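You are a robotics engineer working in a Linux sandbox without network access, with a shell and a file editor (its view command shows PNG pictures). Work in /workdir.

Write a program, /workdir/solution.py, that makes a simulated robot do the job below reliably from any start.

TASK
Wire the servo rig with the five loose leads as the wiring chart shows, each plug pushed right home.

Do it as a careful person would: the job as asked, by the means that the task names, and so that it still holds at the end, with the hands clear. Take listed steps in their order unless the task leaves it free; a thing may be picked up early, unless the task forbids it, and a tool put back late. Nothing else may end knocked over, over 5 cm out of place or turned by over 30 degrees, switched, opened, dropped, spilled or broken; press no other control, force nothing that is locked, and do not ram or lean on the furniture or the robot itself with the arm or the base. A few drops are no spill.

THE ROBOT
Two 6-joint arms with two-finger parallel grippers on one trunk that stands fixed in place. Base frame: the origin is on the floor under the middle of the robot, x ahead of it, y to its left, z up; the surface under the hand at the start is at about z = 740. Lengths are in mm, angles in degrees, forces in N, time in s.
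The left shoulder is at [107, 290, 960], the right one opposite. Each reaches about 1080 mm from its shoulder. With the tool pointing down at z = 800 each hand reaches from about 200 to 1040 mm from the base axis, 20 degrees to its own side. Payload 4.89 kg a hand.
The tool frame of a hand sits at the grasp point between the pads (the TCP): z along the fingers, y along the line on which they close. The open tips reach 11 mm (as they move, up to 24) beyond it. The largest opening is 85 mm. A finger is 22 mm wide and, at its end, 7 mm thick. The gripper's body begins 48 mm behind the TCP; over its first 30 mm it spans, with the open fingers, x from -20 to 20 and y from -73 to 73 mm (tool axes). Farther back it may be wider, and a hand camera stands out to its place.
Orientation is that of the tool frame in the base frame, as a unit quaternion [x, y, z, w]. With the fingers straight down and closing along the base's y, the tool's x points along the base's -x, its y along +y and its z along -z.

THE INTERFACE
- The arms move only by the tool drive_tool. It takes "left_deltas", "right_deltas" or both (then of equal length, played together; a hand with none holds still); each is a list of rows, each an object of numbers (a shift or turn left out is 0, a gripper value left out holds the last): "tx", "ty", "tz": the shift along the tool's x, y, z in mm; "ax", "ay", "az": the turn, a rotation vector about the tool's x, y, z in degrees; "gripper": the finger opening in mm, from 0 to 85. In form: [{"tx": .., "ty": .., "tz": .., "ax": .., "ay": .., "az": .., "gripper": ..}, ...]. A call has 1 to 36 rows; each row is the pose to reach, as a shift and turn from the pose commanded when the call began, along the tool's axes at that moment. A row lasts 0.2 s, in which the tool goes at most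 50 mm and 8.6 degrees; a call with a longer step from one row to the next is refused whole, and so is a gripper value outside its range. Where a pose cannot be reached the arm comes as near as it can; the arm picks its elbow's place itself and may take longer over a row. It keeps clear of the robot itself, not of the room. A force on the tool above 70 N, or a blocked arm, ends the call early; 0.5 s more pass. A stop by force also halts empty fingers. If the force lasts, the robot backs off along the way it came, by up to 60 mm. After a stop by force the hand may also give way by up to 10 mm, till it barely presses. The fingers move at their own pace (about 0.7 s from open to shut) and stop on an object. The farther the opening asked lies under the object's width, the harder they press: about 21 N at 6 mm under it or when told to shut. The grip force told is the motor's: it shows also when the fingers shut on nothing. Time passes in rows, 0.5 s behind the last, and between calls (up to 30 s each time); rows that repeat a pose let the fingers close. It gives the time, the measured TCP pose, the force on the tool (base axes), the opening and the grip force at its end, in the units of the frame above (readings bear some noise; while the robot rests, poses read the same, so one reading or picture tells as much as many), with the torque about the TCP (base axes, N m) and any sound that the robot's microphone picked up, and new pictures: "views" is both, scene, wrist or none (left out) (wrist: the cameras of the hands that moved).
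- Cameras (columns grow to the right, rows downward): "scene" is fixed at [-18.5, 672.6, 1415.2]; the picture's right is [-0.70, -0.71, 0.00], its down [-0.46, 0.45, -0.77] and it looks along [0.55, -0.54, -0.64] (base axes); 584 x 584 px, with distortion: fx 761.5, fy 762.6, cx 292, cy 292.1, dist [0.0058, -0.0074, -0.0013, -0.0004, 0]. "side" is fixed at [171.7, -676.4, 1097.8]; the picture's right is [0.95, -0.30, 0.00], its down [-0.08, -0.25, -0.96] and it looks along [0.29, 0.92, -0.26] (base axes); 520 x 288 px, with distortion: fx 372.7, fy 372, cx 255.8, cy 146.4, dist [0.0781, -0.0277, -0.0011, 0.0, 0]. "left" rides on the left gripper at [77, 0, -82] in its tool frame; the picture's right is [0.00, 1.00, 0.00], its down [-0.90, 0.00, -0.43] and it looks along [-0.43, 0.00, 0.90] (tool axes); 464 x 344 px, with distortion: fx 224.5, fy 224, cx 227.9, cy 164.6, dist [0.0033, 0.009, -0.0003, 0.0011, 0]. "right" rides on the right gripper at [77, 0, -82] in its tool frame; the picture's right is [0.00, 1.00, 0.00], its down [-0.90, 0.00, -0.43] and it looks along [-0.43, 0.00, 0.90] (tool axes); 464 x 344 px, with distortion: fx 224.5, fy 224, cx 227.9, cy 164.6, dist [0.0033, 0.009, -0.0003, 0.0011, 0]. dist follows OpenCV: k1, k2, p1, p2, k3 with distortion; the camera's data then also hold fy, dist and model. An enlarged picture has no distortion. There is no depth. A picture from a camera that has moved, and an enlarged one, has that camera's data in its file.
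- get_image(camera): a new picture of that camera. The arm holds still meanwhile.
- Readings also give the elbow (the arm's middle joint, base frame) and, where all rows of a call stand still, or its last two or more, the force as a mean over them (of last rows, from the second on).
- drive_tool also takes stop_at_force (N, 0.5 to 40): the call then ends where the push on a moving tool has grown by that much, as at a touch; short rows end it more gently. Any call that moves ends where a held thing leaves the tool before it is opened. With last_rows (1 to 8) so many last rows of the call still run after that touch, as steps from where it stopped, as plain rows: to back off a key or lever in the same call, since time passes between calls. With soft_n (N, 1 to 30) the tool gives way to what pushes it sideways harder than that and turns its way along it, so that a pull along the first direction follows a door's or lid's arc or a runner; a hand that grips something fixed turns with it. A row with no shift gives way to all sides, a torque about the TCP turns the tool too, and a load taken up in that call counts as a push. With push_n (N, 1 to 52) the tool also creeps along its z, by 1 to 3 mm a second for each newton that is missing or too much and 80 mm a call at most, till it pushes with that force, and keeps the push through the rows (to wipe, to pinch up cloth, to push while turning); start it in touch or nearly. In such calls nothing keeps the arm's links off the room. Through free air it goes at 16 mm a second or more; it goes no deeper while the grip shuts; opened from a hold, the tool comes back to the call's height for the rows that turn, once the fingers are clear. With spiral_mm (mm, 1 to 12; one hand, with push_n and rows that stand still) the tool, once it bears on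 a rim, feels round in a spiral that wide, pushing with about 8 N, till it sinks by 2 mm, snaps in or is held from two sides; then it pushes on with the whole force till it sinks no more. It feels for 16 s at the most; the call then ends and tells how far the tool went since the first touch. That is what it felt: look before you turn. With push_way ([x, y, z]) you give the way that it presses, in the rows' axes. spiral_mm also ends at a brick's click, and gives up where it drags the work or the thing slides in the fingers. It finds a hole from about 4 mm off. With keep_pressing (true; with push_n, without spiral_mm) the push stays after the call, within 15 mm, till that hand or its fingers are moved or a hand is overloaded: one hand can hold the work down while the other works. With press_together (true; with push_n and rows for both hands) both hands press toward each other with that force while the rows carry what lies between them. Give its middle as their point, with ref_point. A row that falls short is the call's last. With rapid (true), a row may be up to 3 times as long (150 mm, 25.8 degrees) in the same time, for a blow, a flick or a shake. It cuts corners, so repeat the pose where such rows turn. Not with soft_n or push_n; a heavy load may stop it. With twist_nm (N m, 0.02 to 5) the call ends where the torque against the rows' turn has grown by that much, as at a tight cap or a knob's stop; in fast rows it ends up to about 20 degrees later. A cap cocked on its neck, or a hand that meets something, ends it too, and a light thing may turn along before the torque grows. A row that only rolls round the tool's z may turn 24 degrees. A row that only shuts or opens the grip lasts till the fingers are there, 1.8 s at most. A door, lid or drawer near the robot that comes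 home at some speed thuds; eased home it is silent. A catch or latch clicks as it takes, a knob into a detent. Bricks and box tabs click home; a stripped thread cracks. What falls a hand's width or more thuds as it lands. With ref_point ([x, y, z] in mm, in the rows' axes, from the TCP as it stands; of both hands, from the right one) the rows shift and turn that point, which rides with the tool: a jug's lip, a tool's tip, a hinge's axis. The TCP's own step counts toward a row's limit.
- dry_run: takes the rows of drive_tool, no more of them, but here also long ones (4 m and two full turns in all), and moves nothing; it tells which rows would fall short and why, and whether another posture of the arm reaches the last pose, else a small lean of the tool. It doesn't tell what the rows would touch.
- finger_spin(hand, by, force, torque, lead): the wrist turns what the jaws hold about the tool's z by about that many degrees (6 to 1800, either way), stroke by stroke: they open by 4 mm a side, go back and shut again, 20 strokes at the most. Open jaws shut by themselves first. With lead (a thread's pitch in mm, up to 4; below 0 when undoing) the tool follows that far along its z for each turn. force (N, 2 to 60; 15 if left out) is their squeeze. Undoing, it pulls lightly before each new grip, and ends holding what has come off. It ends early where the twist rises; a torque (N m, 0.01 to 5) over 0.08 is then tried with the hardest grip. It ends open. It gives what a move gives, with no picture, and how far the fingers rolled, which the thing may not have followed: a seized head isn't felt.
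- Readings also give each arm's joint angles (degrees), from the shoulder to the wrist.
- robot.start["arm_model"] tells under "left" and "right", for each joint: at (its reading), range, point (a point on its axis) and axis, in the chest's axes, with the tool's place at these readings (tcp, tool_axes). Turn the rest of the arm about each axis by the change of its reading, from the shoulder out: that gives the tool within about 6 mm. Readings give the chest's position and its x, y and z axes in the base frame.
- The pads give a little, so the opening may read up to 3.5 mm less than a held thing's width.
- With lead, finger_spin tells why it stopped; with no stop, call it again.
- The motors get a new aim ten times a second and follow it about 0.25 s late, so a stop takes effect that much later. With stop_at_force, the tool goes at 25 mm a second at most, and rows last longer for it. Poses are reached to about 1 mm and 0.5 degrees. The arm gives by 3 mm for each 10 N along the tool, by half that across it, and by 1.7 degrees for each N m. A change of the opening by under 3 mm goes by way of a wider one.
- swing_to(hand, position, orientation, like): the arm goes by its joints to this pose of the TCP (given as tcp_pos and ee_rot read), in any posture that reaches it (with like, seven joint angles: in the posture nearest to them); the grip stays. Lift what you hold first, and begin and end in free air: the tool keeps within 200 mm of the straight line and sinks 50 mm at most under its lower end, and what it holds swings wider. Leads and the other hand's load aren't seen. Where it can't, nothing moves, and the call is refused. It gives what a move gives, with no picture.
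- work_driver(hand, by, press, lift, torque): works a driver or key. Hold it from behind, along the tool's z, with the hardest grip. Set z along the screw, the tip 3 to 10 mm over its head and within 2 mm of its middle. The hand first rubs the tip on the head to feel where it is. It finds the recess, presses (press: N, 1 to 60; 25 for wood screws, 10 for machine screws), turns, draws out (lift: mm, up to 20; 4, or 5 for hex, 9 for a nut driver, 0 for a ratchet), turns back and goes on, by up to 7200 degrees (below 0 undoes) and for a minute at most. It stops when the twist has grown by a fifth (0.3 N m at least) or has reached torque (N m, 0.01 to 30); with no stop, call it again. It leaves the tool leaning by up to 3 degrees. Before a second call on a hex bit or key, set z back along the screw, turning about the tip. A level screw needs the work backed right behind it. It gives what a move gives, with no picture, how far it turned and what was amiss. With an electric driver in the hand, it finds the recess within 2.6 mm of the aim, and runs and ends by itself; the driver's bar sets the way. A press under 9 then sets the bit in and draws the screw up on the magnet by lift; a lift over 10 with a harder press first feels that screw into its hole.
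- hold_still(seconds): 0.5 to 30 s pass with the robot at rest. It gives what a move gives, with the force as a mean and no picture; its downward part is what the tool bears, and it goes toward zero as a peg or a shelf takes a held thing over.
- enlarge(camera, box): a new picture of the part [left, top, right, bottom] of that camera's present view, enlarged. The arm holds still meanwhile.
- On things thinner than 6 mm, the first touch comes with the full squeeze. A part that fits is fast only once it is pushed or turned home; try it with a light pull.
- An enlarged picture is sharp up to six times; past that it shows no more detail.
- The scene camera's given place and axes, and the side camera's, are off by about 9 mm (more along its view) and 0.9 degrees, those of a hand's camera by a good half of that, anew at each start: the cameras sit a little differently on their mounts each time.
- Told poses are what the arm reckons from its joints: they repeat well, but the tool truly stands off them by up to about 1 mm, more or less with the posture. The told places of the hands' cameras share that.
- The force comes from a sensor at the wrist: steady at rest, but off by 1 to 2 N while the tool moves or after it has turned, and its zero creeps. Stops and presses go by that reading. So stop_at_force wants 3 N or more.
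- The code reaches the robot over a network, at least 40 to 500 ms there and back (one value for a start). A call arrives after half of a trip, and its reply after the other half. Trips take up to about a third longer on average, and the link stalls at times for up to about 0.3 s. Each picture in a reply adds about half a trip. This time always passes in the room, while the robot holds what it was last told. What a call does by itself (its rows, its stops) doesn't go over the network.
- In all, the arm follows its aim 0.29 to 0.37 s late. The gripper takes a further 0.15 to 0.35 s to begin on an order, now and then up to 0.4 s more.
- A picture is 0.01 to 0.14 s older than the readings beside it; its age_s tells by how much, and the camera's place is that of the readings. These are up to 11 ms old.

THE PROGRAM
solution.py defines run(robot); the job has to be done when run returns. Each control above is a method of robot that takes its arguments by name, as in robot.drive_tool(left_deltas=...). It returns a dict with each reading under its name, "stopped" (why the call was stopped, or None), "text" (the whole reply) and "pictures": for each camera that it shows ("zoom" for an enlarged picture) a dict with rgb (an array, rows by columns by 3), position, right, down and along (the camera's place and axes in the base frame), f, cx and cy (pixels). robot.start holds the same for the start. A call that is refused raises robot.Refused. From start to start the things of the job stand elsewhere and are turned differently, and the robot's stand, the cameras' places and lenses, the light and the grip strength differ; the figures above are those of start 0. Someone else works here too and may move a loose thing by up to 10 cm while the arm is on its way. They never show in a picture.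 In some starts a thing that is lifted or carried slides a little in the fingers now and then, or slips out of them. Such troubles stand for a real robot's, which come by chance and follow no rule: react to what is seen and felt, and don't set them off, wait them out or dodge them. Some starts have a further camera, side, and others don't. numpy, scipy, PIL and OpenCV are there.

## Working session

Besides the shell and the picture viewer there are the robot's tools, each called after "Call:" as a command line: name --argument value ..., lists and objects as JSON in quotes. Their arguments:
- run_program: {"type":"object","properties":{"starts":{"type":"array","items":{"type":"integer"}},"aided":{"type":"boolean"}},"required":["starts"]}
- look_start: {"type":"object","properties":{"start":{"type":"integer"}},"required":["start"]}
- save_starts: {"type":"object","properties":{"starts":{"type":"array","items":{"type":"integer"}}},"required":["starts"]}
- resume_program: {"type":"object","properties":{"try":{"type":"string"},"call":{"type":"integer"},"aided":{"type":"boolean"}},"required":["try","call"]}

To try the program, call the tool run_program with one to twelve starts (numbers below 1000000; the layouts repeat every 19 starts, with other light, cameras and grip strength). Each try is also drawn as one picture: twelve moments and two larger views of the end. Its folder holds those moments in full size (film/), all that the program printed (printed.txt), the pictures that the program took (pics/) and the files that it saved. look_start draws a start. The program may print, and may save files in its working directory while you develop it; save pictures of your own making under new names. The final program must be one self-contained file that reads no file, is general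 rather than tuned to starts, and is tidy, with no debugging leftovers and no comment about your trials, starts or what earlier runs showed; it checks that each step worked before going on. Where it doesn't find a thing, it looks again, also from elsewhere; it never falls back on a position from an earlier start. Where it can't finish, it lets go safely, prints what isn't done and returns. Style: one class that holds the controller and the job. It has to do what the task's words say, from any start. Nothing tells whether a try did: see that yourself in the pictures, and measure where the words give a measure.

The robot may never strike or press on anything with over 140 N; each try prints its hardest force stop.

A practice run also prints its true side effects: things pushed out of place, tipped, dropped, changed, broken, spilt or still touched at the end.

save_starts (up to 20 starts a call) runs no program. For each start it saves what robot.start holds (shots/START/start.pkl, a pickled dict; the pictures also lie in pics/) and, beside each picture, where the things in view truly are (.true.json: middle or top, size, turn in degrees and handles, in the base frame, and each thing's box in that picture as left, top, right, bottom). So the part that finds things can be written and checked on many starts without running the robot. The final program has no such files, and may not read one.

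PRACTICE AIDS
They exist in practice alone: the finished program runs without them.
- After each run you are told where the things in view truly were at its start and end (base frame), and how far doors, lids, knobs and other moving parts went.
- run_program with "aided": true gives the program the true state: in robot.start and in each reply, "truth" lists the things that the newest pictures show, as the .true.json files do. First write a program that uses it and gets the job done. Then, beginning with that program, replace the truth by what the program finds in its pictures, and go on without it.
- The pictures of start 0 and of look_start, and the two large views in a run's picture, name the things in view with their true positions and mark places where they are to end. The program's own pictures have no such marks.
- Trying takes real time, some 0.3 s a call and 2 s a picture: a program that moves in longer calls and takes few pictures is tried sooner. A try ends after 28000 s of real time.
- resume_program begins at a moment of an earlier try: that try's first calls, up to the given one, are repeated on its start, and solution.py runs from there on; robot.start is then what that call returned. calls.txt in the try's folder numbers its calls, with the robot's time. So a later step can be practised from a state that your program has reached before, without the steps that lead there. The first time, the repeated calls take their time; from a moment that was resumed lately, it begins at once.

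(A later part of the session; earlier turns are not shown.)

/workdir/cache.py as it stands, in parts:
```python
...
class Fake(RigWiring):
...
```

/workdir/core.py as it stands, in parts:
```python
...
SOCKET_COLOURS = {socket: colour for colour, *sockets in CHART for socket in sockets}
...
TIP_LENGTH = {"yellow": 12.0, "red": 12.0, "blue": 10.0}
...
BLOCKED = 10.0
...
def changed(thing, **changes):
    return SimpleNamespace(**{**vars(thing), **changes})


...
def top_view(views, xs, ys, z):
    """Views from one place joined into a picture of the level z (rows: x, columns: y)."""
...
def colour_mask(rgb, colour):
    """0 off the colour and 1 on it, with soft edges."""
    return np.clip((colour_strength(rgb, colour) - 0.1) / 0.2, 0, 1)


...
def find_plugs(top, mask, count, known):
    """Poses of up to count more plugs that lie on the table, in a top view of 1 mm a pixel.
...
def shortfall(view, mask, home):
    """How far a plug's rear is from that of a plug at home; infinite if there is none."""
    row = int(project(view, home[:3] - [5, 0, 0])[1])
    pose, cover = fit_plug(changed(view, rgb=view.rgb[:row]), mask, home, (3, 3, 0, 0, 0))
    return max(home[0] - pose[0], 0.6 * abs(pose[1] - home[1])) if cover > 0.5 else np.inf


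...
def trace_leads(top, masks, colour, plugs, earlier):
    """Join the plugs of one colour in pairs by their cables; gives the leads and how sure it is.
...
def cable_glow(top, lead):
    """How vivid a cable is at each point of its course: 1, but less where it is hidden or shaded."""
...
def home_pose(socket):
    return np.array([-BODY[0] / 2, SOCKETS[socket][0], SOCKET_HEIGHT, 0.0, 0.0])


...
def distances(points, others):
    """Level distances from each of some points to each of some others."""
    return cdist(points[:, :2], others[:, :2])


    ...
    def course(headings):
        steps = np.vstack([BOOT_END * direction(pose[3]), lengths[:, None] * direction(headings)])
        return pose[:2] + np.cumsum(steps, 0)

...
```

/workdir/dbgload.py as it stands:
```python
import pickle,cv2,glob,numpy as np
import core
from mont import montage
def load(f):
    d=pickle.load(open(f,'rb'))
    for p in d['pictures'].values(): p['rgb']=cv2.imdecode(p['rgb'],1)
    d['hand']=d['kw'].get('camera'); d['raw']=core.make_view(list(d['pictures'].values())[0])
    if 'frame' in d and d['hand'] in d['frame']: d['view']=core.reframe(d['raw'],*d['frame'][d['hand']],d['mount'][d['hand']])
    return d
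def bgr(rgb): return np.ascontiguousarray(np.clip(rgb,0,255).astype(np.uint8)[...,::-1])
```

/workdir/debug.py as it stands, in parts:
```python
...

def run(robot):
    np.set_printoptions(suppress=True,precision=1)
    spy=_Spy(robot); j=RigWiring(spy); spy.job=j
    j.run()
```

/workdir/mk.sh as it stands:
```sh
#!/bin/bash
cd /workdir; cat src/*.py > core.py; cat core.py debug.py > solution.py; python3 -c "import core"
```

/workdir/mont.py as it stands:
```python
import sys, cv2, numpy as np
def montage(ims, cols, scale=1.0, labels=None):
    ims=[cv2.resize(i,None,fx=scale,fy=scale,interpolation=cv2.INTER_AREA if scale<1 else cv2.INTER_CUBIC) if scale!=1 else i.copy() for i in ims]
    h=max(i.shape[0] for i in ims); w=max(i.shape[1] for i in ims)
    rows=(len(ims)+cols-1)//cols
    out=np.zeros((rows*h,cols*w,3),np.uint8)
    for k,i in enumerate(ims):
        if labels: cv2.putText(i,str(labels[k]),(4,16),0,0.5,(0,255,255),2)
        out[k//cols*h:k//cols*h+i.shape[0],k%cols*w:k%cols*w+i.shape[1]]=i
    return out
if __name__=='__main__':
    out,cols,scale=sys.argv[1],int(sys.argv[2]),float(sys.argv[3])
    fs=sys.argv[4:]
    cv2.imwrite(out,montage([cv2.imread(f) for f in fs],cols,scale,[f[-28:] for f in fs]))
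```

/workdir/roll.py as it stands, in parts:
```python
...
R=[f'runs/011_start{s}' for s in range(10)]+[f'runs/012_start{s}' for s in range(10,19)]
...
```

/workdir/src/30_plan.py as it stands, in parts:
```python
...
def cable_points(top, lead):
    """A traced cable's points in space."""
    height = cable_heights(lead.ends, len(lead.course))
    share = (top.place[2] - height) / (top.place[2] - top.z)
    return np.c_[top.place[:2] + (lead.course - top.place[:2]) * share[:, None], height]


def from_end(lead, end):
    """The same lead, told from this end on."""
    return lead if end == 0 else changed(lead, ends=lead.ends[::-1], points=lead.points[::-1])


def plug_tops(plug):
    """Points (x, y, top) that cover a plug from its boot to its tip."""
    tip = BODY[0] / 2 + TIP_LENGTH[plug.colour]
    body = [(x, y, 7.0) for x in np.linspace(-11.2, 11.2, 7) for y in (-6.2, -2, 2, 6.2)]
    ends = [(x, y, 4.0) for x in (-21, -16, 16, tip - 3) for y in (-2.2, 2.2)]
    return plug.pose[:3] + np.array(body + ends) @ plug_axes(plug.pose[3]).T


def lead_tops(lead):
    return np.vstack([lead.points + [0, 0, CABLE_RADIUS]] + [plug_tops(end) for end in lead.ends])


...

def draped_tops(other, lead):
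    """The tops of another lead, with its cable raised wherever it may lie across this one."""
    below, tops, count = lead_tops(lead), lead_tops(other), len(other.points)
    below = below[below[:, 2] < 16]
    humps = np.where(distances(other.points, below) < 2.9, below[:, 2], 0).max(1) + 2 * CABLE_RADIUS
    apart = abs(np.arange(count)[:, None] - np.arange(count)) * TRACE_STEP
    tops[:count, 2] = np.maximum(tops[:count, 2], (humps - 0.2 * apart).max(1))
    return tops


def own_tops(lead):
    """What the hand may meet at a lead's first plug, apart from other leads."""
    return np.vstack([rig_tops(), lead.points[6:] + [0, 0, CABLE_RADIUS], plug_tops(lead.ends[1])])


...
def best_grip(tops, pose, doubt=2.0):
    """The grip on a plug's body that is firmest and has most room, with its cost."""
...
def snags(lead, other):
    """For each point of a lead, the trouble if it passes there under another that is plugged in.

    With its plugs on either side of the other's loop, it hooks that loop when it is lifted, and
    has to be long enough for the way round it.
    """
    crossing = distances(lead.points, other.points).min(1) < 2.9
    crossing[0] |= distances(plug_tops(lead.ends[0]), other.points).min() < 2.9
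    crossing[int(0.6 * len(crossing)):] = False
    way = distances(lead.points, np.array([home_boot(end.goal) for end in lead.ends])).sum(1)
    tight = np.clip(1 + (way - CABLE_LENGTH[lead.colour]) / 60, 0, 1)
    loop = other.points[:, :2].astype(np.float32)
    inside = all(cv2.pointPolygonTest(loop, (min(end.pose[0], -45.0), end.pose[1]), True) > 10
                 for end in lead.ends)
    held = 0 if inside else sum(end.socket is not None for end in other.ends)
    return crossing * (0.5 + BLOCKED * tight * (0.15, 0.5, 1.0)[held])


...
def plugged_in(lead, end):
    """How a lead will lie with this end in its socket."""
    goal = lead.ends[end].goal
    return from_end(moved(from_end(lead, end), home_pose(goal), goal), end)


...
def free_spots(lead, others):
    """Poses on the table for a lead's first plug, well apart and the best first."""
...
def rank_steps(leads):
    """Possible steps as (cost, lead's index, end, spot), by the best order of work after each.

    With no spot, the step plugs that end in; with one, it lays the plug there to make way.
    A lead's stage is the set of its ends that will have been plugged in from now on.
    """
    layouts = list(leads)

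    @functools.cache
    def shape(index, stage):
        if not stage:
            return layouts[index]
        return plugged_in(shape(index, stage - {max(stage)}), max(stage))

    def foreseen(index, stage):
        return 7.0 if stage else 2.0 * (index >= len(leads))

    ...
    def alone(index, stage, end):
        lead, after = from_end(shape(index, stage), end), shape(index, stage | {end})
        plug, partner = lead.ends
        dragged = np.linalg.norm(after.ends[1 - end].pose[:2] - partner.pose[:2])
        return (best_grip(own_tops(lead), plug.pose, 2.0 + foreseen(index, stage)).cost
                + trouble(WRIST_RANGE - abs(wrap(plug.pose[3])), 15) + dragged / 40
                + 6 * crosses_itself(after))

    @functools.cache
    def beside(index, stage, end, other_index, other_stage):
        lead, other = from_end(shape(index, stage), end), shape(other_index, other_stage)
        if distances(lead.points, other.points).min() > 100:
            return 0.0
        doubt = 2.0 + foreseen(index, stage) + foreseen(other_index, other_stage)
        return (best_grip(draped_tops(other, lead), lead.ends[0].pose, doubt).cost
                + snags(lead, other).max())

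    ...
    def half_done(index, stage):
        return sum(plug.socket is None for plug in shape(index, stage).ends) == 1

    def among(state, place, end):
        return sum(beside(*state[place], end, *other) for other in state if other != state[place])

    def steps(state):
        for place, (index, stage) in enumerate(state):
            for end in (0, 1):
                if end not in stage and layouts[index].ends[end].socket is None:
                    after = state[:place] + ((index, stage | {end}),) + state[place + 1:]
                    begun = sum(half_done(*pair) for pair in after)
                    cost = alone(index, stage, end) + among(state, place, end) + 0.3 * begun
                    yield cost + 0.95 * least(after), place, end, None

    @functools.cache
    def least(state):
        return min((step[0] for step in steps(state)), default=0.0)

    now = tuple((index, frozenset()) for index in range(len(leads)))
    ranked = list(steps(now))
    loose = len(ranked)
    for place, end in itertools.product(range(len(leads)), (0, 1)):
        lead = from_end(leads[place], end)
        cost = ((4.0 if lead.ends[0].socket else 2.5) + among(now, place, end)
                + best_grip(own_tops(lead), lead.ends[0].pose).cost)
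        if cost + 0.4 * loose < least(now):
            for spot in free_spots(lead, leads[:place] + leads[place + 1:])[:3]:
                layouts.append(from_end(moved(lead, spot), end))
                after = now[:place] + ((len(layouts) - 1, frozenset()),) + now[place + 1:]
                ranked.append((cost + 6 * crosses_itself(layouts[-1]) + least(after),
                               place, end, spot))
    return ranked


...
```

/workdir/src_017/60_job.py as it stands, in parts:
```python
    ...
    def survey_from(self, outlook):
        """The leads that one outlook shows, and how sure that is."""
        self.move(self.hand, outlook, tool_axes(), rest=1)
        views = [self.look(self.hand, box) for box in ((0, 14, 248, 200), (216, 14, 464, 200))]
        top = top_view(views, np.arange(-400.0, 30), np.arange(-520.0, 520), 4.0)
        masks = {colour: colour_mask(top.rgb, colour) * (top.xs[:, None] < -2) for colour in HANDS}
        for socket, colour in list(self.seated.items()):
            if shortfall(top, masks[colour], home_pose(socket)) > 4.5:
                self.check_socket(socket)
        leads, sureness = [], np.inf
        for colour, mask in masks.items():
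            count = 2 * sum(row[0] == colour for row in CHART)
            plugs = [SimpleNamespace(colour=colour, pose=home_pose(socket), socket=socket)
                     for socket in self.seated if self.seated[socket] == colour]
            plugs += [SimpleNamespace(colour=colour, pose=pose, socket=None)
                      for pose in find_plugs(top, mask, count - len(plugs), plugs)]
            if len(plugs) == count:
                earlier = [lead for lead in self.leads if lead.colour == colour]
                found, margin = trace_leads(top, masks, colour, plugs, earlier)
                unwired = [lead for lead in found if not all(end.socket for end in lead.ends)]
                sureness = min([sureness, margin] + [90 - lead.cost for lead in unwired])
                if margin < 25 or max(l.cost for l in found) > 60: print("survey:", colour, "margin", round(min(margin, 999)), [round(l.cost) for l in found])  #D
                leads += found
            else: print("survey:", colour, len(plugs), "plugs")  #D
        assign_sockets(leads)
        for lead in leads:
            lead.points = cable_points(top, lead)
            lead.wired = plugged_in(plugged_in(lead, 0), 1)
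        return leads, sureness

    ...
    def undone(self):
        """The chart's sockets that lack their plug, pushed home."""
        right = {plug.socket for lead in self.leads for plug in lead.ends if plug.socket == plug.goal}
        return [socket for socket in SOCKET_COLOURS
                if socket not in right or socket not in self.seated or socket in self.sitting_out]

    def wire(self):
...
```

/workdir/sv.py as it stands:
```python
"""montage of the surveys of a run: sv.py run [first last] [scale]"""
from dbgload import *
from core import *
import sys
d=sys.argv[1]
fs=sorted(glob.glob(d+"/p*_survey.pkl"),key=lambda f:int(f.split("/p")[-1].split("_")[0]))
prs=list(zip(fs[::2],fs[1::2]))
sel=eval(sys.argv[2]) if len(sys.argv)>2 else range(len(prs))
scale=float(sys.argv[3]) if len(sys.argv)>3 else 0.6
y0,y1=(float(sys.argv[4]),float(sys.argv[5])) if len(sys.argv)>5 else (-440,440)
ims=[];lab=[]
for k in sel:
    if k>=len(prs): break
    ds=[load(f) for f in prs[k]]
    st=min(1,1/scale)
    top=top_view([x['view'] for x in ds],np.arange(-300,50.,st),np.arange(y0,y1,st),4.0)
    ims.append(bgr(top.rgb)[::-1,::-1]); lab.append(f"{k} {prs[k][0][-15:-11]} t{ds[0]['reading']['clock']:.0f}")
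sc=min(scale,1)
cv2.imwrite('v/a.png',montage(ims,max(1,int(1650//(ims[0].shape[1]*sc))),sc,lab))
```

```bash
cd /workdir && export OMP_NUM_THREADS=1 OPENBLAS_NUM_THREADS=1 && cat cache.py | head -30; cat > t11.py <<'E'
"""crossings with glow: t11.py out run:range ..."""
from dbgload import *
from core import *
import sys
def pairs(d):
    fs=sorted(glob.glob('runs/'+d+"/p*_survey.pkl"),key=lambda f:int(f.split("/p")[-1].split("_")[0]))
    return list(zip(fs[::2],fs[1::2]))
def analyse(ds):
    top=top_view([x['view'] for x in ds],np.arange(-400.,30),np.arange(-520.,520),4.0)
    masks={c:colour_mask(top.rgb,c)*(top.xs[:,None]<-2) for c in TIP_LENGTH}
    out=[]
    for c,m in masks.items():
        P=[SimpleNamespace(colour=c,pose=home_pose(s),socket=s) for s,cc in ds[0]['seated'].items() if cc==c]
        P=[p for p in P if shortfall(top,m,p.pose)<6]
        n=6 if c=='blue' else 2
        P+=[SimpleNamespace(colour=c,pose=p,socket=None) for p in find_plugs(top,m,n-len(P),P)]
        if len(P)==n: out+=trace_leads(top,masks,c,P,[])[0]
    return top,out
if __name__=='__main__':
  ims=[];lab=[]
  for arg in sys.argv[2:]:
    d,r=arg.split(':'); pr=pairs(d)
    for k in eval(r):
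        if k>=len(pr): break
        ds=[load(f) for f in pr[k]]; top,leads=analyse(ds)
        for l in leads: l.glow=cable_glow(top,l)
        for a,b in itertools.combinations(leads,2):
            near=distances(a.course,b.course)<2.9
            L,n=ndimage.label(near,np.ones((3,3)))
            for q in range(1,n+1):
                i,j=np.nonzero(L==q); ga,gb=a.glow[i].min(),b.glow[j].min()
                x,y=a.course[i].mean(0)
                print(d,k,a.colour,b.colour,round(ga,2),round(gb,2),len(i))
                if a.colour==b.colour or min(ga,gb)>0.4 or max(ga,gb)<0.6:
                    t=top_view([v['view'] for v in ds],np.arange(x-25,x+25.,.25),np.arange(y-25,y+25.,.25),4.0)
                    im=bgr(t.rgb); w=a if ga>gb else b
                    for p in w.course:
                        if 14<np.hypot(p[0]-x,p[1]-y): cv2.circle(im,(int((p[1]-y+25)*4),int((p[0]-x+25)*4)),1,(255,255,255),-1)
                    ims.append(im[::-1,::-1].copy()); lab.append(f"{ga:.2f} {gb:.2f}")
  pickle.dump((ims,lab),open(sys.argv[1],'wb'))
E
(timeout 550 python3 t11.py v/c1.pkl $(for s in 0 1 2 3 4 5 6 7 8 9; do echo 011_start$s:[0]; done) $(for s in 10 11 12 13 14 15 16 17 18; do echo 012_start$s:[0]; done) "017_start5:range(12)" "017_start0:range(12)" > v/c1.txt &
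timeout 550 python3 t11.py v/c2.pkl "017_start16:range(17)" "010_start2:range(14)" "010_start10:range(14)" "010_start12:range(14)" > v/c2.txt; wait); wc -l v/c1.txt v/c2.txt; grep -c "blue blue" v/c1.txt v/c2.txt; python3 - <<'E'
import pickle,cv2
from mont import montage
a=pickle.load(open('v/c1.pkl','rb')); b=pickle.load(open('v/c2.pkl','rb'))
ims=a[0]+b[0]; lab=a[1]+b[1]; print(len(ims))
cv2.imwrite('v/a.png',montage(ims[:56],8,1,lab[:56]))
E
```

```text
"""cache the traced leads of all surveys of some runs"""
from dbgload import *
from core import *
import sys,os
class Fake(RigWiring):
    def __init__(s,ds): s.ds=list(ds); s.hand=ds[0]['hand']; s.seated=dict(ds[0].get('seated',{})); s.leads=[]
    def check_socket(s,k): print('  would check',k)
    def move(s,*a,**k): pass
    def look(s,h,box): return s.ds.pop(0)['view']
def surveys(d):
    fs=sorted(glob.glob(d+'/p*_survey.pkl')); return list(zip(fs[::2],fs[1::2]))
if __name__=='__main__':
  for d in sys.argv[1:]:
    out=[]
    for pr in surveys(d)[:10]:
        out.append(Fake([load(f) for f in pr]).survey_from(None)[0])
    pickle.dump(out,open(d+'/leads.cache','wb'))
  43 v/c1.txt
  84 v/c2.txt
 127 total
v/c1.txt:7
v/c2.txt:14
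30
```

View /workdir/v/a.png

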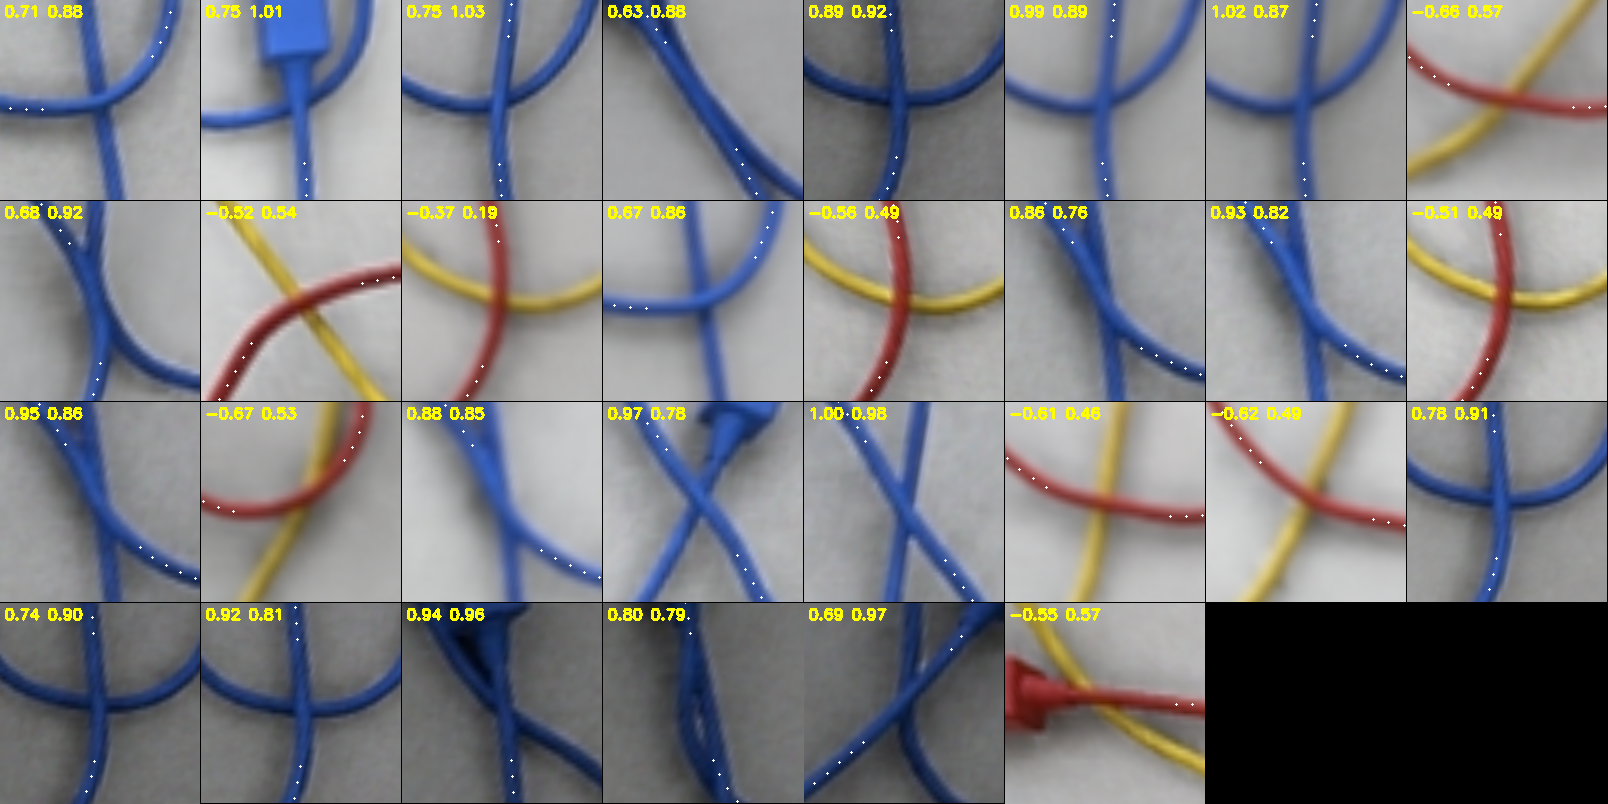

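```bash
cd /workdir && export OMP_NUM_THREADS=1 OPENBLAS_NUM_THREADS=1 && python3 - <<'E'
def sub(f,a,b,n=1):
    s=open(f).read(); assert s.count(a)==n,(f,a,s.count(a)); open(f,'w').write(s.replace(a,b))
P='src/30_plan.py'; J='src/60_job.py'
sub(P,'''def draped_tops(other, lead):
    """The tops of another lead, with its cable raised wherever it may lie across this one."""
    below, tops, count = lead_tops(lead), lead_tops(other), len(other.points)
    below = below[below[:, 2] < 16]
''','''def lies_on(other, lead):
    """Whether another lead's cable was seen to pass over this one's cable or plugs anywhere."""
    crossings, count = ndimage.label(cdist(other.course, lead.course) < 2.9, np.ones((3, 3)))
    places = [np.nonzero(crossings == k + 1) for k in range(count)]
    on_plugs = [other.glow[distances(other.points, plug_tops(end)).min(1) < 2.9]
                for end in lead.ends]
    return (any(other.glow[theirs].min() > lead.glow[mine].min() for theirs, mine in places)
            or any(len(glow) and glow.min() > 0.3 for glow in on_plugs))


def draped_tops(other, lead):
    """The tops of another lead, with its cable raised wherever it may lie across this one."""
    below, tops, count = lead_tops(lead), lead_tops(other), len(other.points)
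    if other.number not in lead.under:
        return tops
    below = below[below[:, 2] < 16]
''')
sub(P,'''    """For each point of a lead, the trouble if it passes there under another that is plugged in.

    With its plugs on either side of the other's loop, it hooks that loop when it is lifted, and
    has to be long enough for the way round it.
    """''','''    """For each point of a lead, the trouble that comes of its passing there under another.

    With its plugs on either side of the other's loop, it hooks that loop when it is lifted, and
    has to be long enough for the way round it.
    """''')
sub(P,'''    crossing[int(0.6 * len(crossing)):] = False
''','''    crossing[int(0.6 * len(crossing)) * (other.number in lead.under):] = False
''')
sub(P,"return crossing * (0.5 + BLOCKED * tight * (0.15, 0.5, 1.0)[held])","return crossing * (1.5 + BLOCKED * tight * (0.1, 0.4, 0.9)[held])")
sub(P,'''    def beside(index, stage, end, other_index, other_stage):
        lead, other = from_end(shape(index, stage), end), shape(other_index, other_stage)
        if distances(lead.points, other.points).min() > 100:
            return 0.0
''','''    def beside(index, stage, end, in_hand, other_index, other_stage):
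        lead, other = from_end(shape(index, stage), end), shape(other_index, other_stage)
        if distances(lead.points, other.points).min() > 100:
            return 0.0
        if foreseen(other_index, other_stage) and not in_hand:
            lead = changed(lead, under={other.number})
''')
sub(P,'''    def among(state, place, end):
        return sum(beside(*state[place], end, *other) for other in state if other != state[place])

    def steps(state):''','''    def among(state, place, end, last):
        return sum(beside(*state[place], end, place == last, *other)
                   for other in state if other != state[place])

    def steps(state, last):''')
sub(P,'''                    begun = sum(half_done(*pair) for pair in after)
                    cost = alone(index, stage, end) + among(state, place, end) + 0.3 * begun
                    yield cost + 0.95 * least(after), place, end, None

    @functools.cache
    def least(state):
        return min((step[0] for step in steps(state)), default=0.0)
''','''                    begun = sum(half_done(*pair) for pair in after)
                    cost = alone(index, stage, end) + among(state, place, end, last) + 0.5 * begun
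                    yield cost + 0.95 * least(after, place), place, end, None

    @functools.cache
    def least(state, last):
        return min((step[0] for step in steps(state, last)), default=0.0)
''')
sub(P,"ranked = list(steps(now))","ranked = list(steps(now, None))")
sub(P,'''        lead = from_end(leads[place], end)
        cost = ((4.0 if lead.ends[0].socket else 2.5) + among(now, place, end)
                + best_grip(own_tops(lead), lead.ends[0].pose).cost)
        if cost + 0.4 * loose < least(now):
            for spot in free_spots(lead, leads[:place] + leads[place + 1:])[:3]:
''','''        lead, others = from_end(leads[place], end), leads[:place] + leads[place + 1:]
        cost = ((6.0 if lead.ends[0].socket else 2.5) + among(now, place, end, None)
                + best_grip(own_tops(lead), lead.ends[0].pose).cost
                + 4 * any(snags(lead, other).any() for other in others))
        if cost + 0.4 * loose < least(now, None):
            for spot in free_spots(lead, others)[:3]:
''')
sub(P,"least(after),\n","least(after, place),\n")
sub(P,'''    A lead's stage is the set of its ends that will have been plugged in from now on.
''','''    A lead's stage is the set of its ends that will have been plugged in from now on.
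    A lead that is moved is taken to come down on all others.
''')
sub(J,'''        for lead in leads:
            lead.points = cable_points(top, lead)
            lead.wired = plugged_in(plugged_in(lead, 0), 1)
''','''        for number, lead in enumerate(leads):
            lead.number, lead.glow = number, cable_glow(top, lead)
            lead.points = cable_points(top, lead)
        for lead in leads:
            lead.under = {other.number for other in leads
                          if other is not lead and lies_on(other, lead)}
            lead.wired = plugged_in(plugged_in(lead, 0), 1)
''')
sub(J,'''        right = {plug.socket for lead in self.leads for plug in lead.ends if plug.socket == plug.goal}
        return [socket for socket in SOCKET_COLOURS
                if socket not in right or socket not in self.seated or socket in self.sitting_out]
''','''        wrong = {plug.socket for lead in self.leads for plug in lead.ends if plug.socket != plug.goal}
        return [socket for socket in SOCKET_COLOURS
                if socket not in self.seated or socket in wrong | self.sitting_out]
''')
E
./mk.sh; cat roll.py; cat > t12.py <<'E'
"""replan on recorded surveys: t12.py run:range"""
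from cache import *
import time
from t11 import pairs
np.set_printoptions(suppress=True,precision=1)
for arg in sys.argv[1:]:
    d,r=arg.split(':'); pr=pairs(d)
    for k in eval(r):
        if k>=len(pr): break
        leads,_=Fake([load(f) for f in pr[k]]).survey_from(None)
        t=time.time(); R=sorted(rank_steps(leads),key=lambda s:s[0])
        print(d,k,{l.ends[0].goal[:12]:[leads[u].ends[0].goal[:12] for u in l.under] for l in leads if l.under},'\n    ',[(round(float(c),1),leads[i].ends[e].goal+'>'*(s is not None)) for c,i,e,s in R[:4]],round(time.time()-t,1))
E
(python3 t12.py "017_start16:[0,3,4,6,7,8,11,12,13,14]" > v/c1.txt & python3 t12.py "017_start0:range(0,10)" > v/c2.txt; wait); cat v/c1.txt v/c2.txt
```

```text
"""roll the planner out on its own model"""
from t9 import *
import time
R=[f'runs/011_start{s}' for s in range(10)]+[f'runs/012_start{s}' for s in range(10,19)]
COL={'red':(0,0,220),'yellow':(0,170,200),'blue':(220,80,0)}
def short(g): return g.replace('CONTROLLER ','C').replace('SHOULDER ','S').replace('ELBOW ','E').replace('WRIST ','W').replace('BATTERY POWER','BAT')
for s in eval(sys.argv[1]):
    L=pickle.load(open(R[s]+'/leads.cache','rb'))[0]
    out=[];T=0
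    for k in range(16):
        assign_sockets(L)
        for l in L: l.wired=plugged_in(plugged_in(l,0),1)
        t=time.time(); st=rank_steps(L); T=max(T,time.time()-t)
        if not st: break
        c,i,e,spot=min(st,key=lambda x:x[0]); l=from_end(L[i],e); O=L[:i]+L[i+1:]
        g=best_grip(np.vstack([own_tops(l)]+[draped_tops(o,l) for o in O]),l.ends[0].pose); sn=max(snags(l,o).max() for o in O)
        tag=short(l.ends[0].goal)+('' if spot is None else '>%d,%d'%tuple(spot[:2]))+('' if g.room>10 else '(r%d)'%g.room)+('' if sn<2.1 else '(s%d)'%sn)
        if k==0: tag='V%.0f '%c+tag
        L[i]=plugged_in(L[i],e) if spot is None else from_end(moved(l,spot),e)
        out.append(tag+'X'*int(crosses_itself(L[i])))
    print(s,' '.join(out),'t%.0f'%T,flush=True)
017_start16 0 {'SHOULDER IN': ['STOP']} 
     [(12.6, 'STOP>'), (12.9, 'STOP>'), (13.7, 'CONTROLLER POWER>'), (13.9, 'CONTROLLER POWER>')] 12.1
017_start16 3 {'SHOULDER IN': ['STOP']} 
     [(9.9, 'STOP>'), (10.0, 'STOP>'), (10.3, 'ELBOW IN'), (10.4, 'STOP>')] 6.0
survey: blue margin 4 [28, 13, 15]
017_start16 4 {'ELBOW OUT': ['ELBOW IN'], 'SHOULDER IN': ['CONTROLLER S']} 
     [(9.2, 'STOP>'), (9.3, 'STOP>'), (9.4, 'STOP>'), (9.5, 'SHOULDER OUT')] 4.5
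017_start16 6 {'SHOULDER IN': ['CONTROLLER S']} 
     [(8.8, 'STOP>'), (9.0, 'STOP>'), (9.0, 'STOP>'), (9.1, 'ELBOW OUT')] 5.5
017_start16 7 {'CONTROLLER B': ['STOP']} 
     [(18.0, 'CONTROLLER STOP>'), (18.0, 'CONTROLLER STOP>'), (18.1, 'CONTROLLER STOP>'), (27.6, 'STOP>')] 5.5
017_start16 8 {} 
     [(13.3, 'CONTROLLER BUS>'), (15.4, 'ELBOW OUT'), (15.8, 'CONTROLLER BUS>'), (16.5, 'CONTROLLER BUS>')] 4.9
017_start16 11 {} 
     [(3.9, 'CONTROLLER STOP'), (3.9, 'ELBOW OUT'), (5.6, 'BATTERY POWER'), (16.9, 'CONTROLLER POWER')] 0.1
017_start16 12 {} 
     [(2.9, 'ELBOW OUT'), (3.9, 'BATTERY POWER'), (11.6, 'CONTROLLER POWER')] 0.1
017_start16 13 {'STOP': ['BATTERY POWE']} 
     [(1.6, 'ELBOW OUT'), (1.6, 'CONTROLLER POWER')] 0.1
017_start16 14 {'STOP': ['BATTERY POWE']} 
     [(0.6, 'ELBOW OUT'), (0.6, 'CONTROLLER POWER')] 0.1
017_start0 0 {'CONTROLLER S': ['SHOULDER IN']} 
     [(10.4, 'WRIST IN'), (10.4, 'CONTROLLER POWER>'), (10.4, 'STOP'), (10.6, 'CONTROLLER POWER>')] 10.3
017_start0 1 {'CONTROLLER S': ['SHOULDER IN']} 
     [(8.1, 'WRIST IN'), (8.3, 'ELBOW OUT'), (8.5, 'BATTERY POWER'), (9.1, 'BATTERY POWER>')] 8.9
017_start0 2 {'CONTROLLER S': ['SHOULDER IN']} 
     [(8.3, 'ELBOW OUT'), (9.0, 'CONTROLLER BUS>'), (9.3, 'CONTROLLER BUS>'), (9.3, 'CONTROLLER BUS')] 4.8
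017_start0 3 {'CONTROLLER S': ['SHOULDER IN']} 
     [(7.7, 'BATTERY POWER'), (7.7, 'SHOULDER OUT'), (7.7, 'ELBOW IN'), (8.5, 'BATTERY POWER>')] 5.1
survey: blue margin 17 [25, 13, 15]
017_start0 4 {'CONTROLLER S': ['SHOULDER IN']} 
     [(6.6, 'SHOULDER OUT'), (7.3, 'BATTERY POWER>'), (7.4, 'BATTERY POWER>'), (7.6, 'BATTERY POWER')] 3.7
017_start0 5 {'CONTROLLER S': ['SHOULDER IN']} 
     [(6.1, 'BATTERY POWER'), (7.2, 'CONTROLLER BUS'), (7.3, 'BATTERY POWER>'), (7.3, 'BATTERY POWER>')] 4.5
017_start0 6 {'CONTROLLER S': ['SHOULDER IN'], 'BATTERY POWE': ['CONTROLLER S']} 
     [(12.9, 'BATTERY POWER>'), (13.2, 'BATTERY POWER>'), (13.6, 'BATTERY POWER>'), (13.9, 'STOP>')] 4.0
017_start0 7 {'CONTROLLER S': ['SHOULDER IN'], 'BATTERY POWE': ['CONTROLLER S']} 
     [(5.2, 'STOP'), (6.9, 'CONTROLLER BUS>'), (7.4, 'SHOULDER IN>'), (7.5, 'SHOULDER IN>')] 1.7
017_start0 8 {'BATTERY POWE': ['STOP']} 
     [(4.7, 'CONTROLLER STOP>'), (4.7, 'CONTROLLER STOP>'), (10.3, 'STOP>'), (11.1, 'CONTROLLER STOP>')] 2.8
017_start0 9 {} 
     [(2.2, 'CONTROLLER POWER'), (3.9, 'SHOULDER IN'), (4.1, 'CONTROLLER BUS'), (20.4, 'CONTROLLER STOP')] 0.1
```

```bash
cd /workdir && export OMP_NUM_THREADS=1 && python3 sv.py runs/017_start0 "range(0,14)" 0.6
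```

```text
(no output)
```

View /workdir/v/a.png

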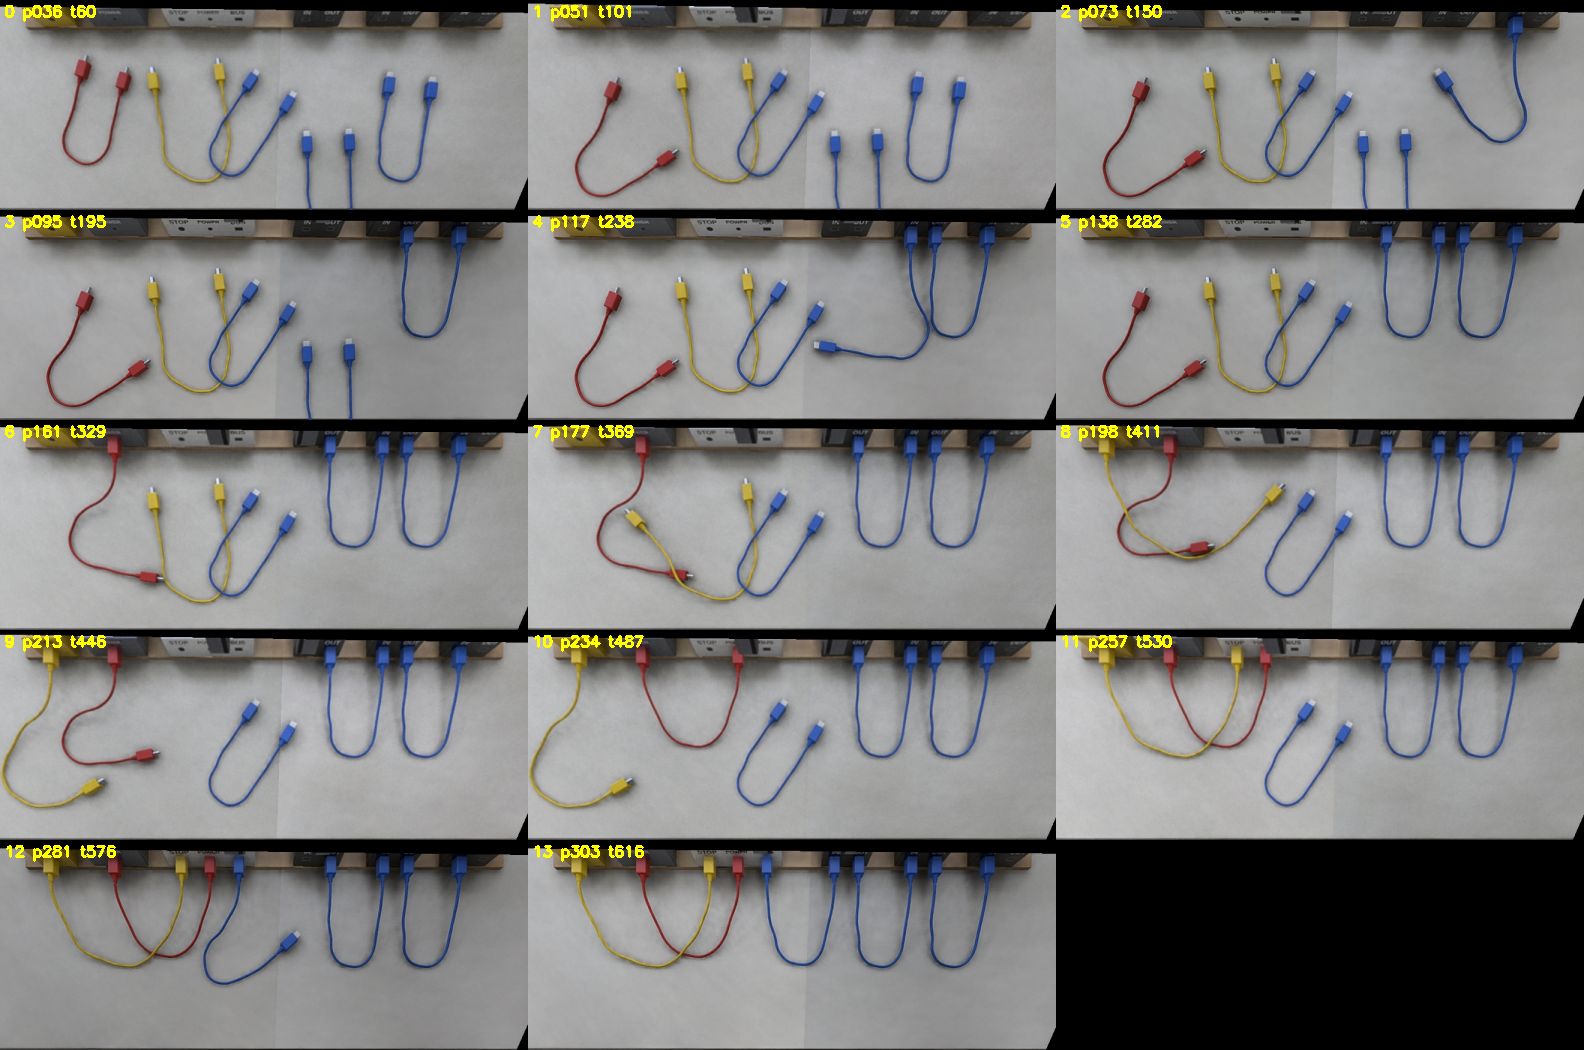

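```bash
cd /workdir && sed -i 's/^def run(robot):/MOST_STEPS=24\ndef run(robot):/' debug.py && python3 - <<'E'
s=open('debug.py').read()
s=s.replace("def run(robot):\n","""def run(robot):
    global print
    import builtins
    log=open('log.txt','w')
    def print(*a):
        builtins.print(*a,file=log,flush=True)
        if str(a[0]).startswith(('Not','The')): builtins.print(*a)
""")
open('debug.py','w').write(s)
E
./mk.sh; tail -14 solution.py
```

```text
        return call


MOST_STEPS=24
def run(robot):
    global print
    import builtins
    log=open('log.txt','w')
    def print(*a):
        builtins.print(*a,file=log,flush=True)
        if str(a[0]).startswith(('Not','The')): builtins.print(*a)
    np.set_printoptions(suppress=True,precision=1)
    spy=_Spy(robot); j=RigWiring(spy); spy.job=j
    j.run()
```

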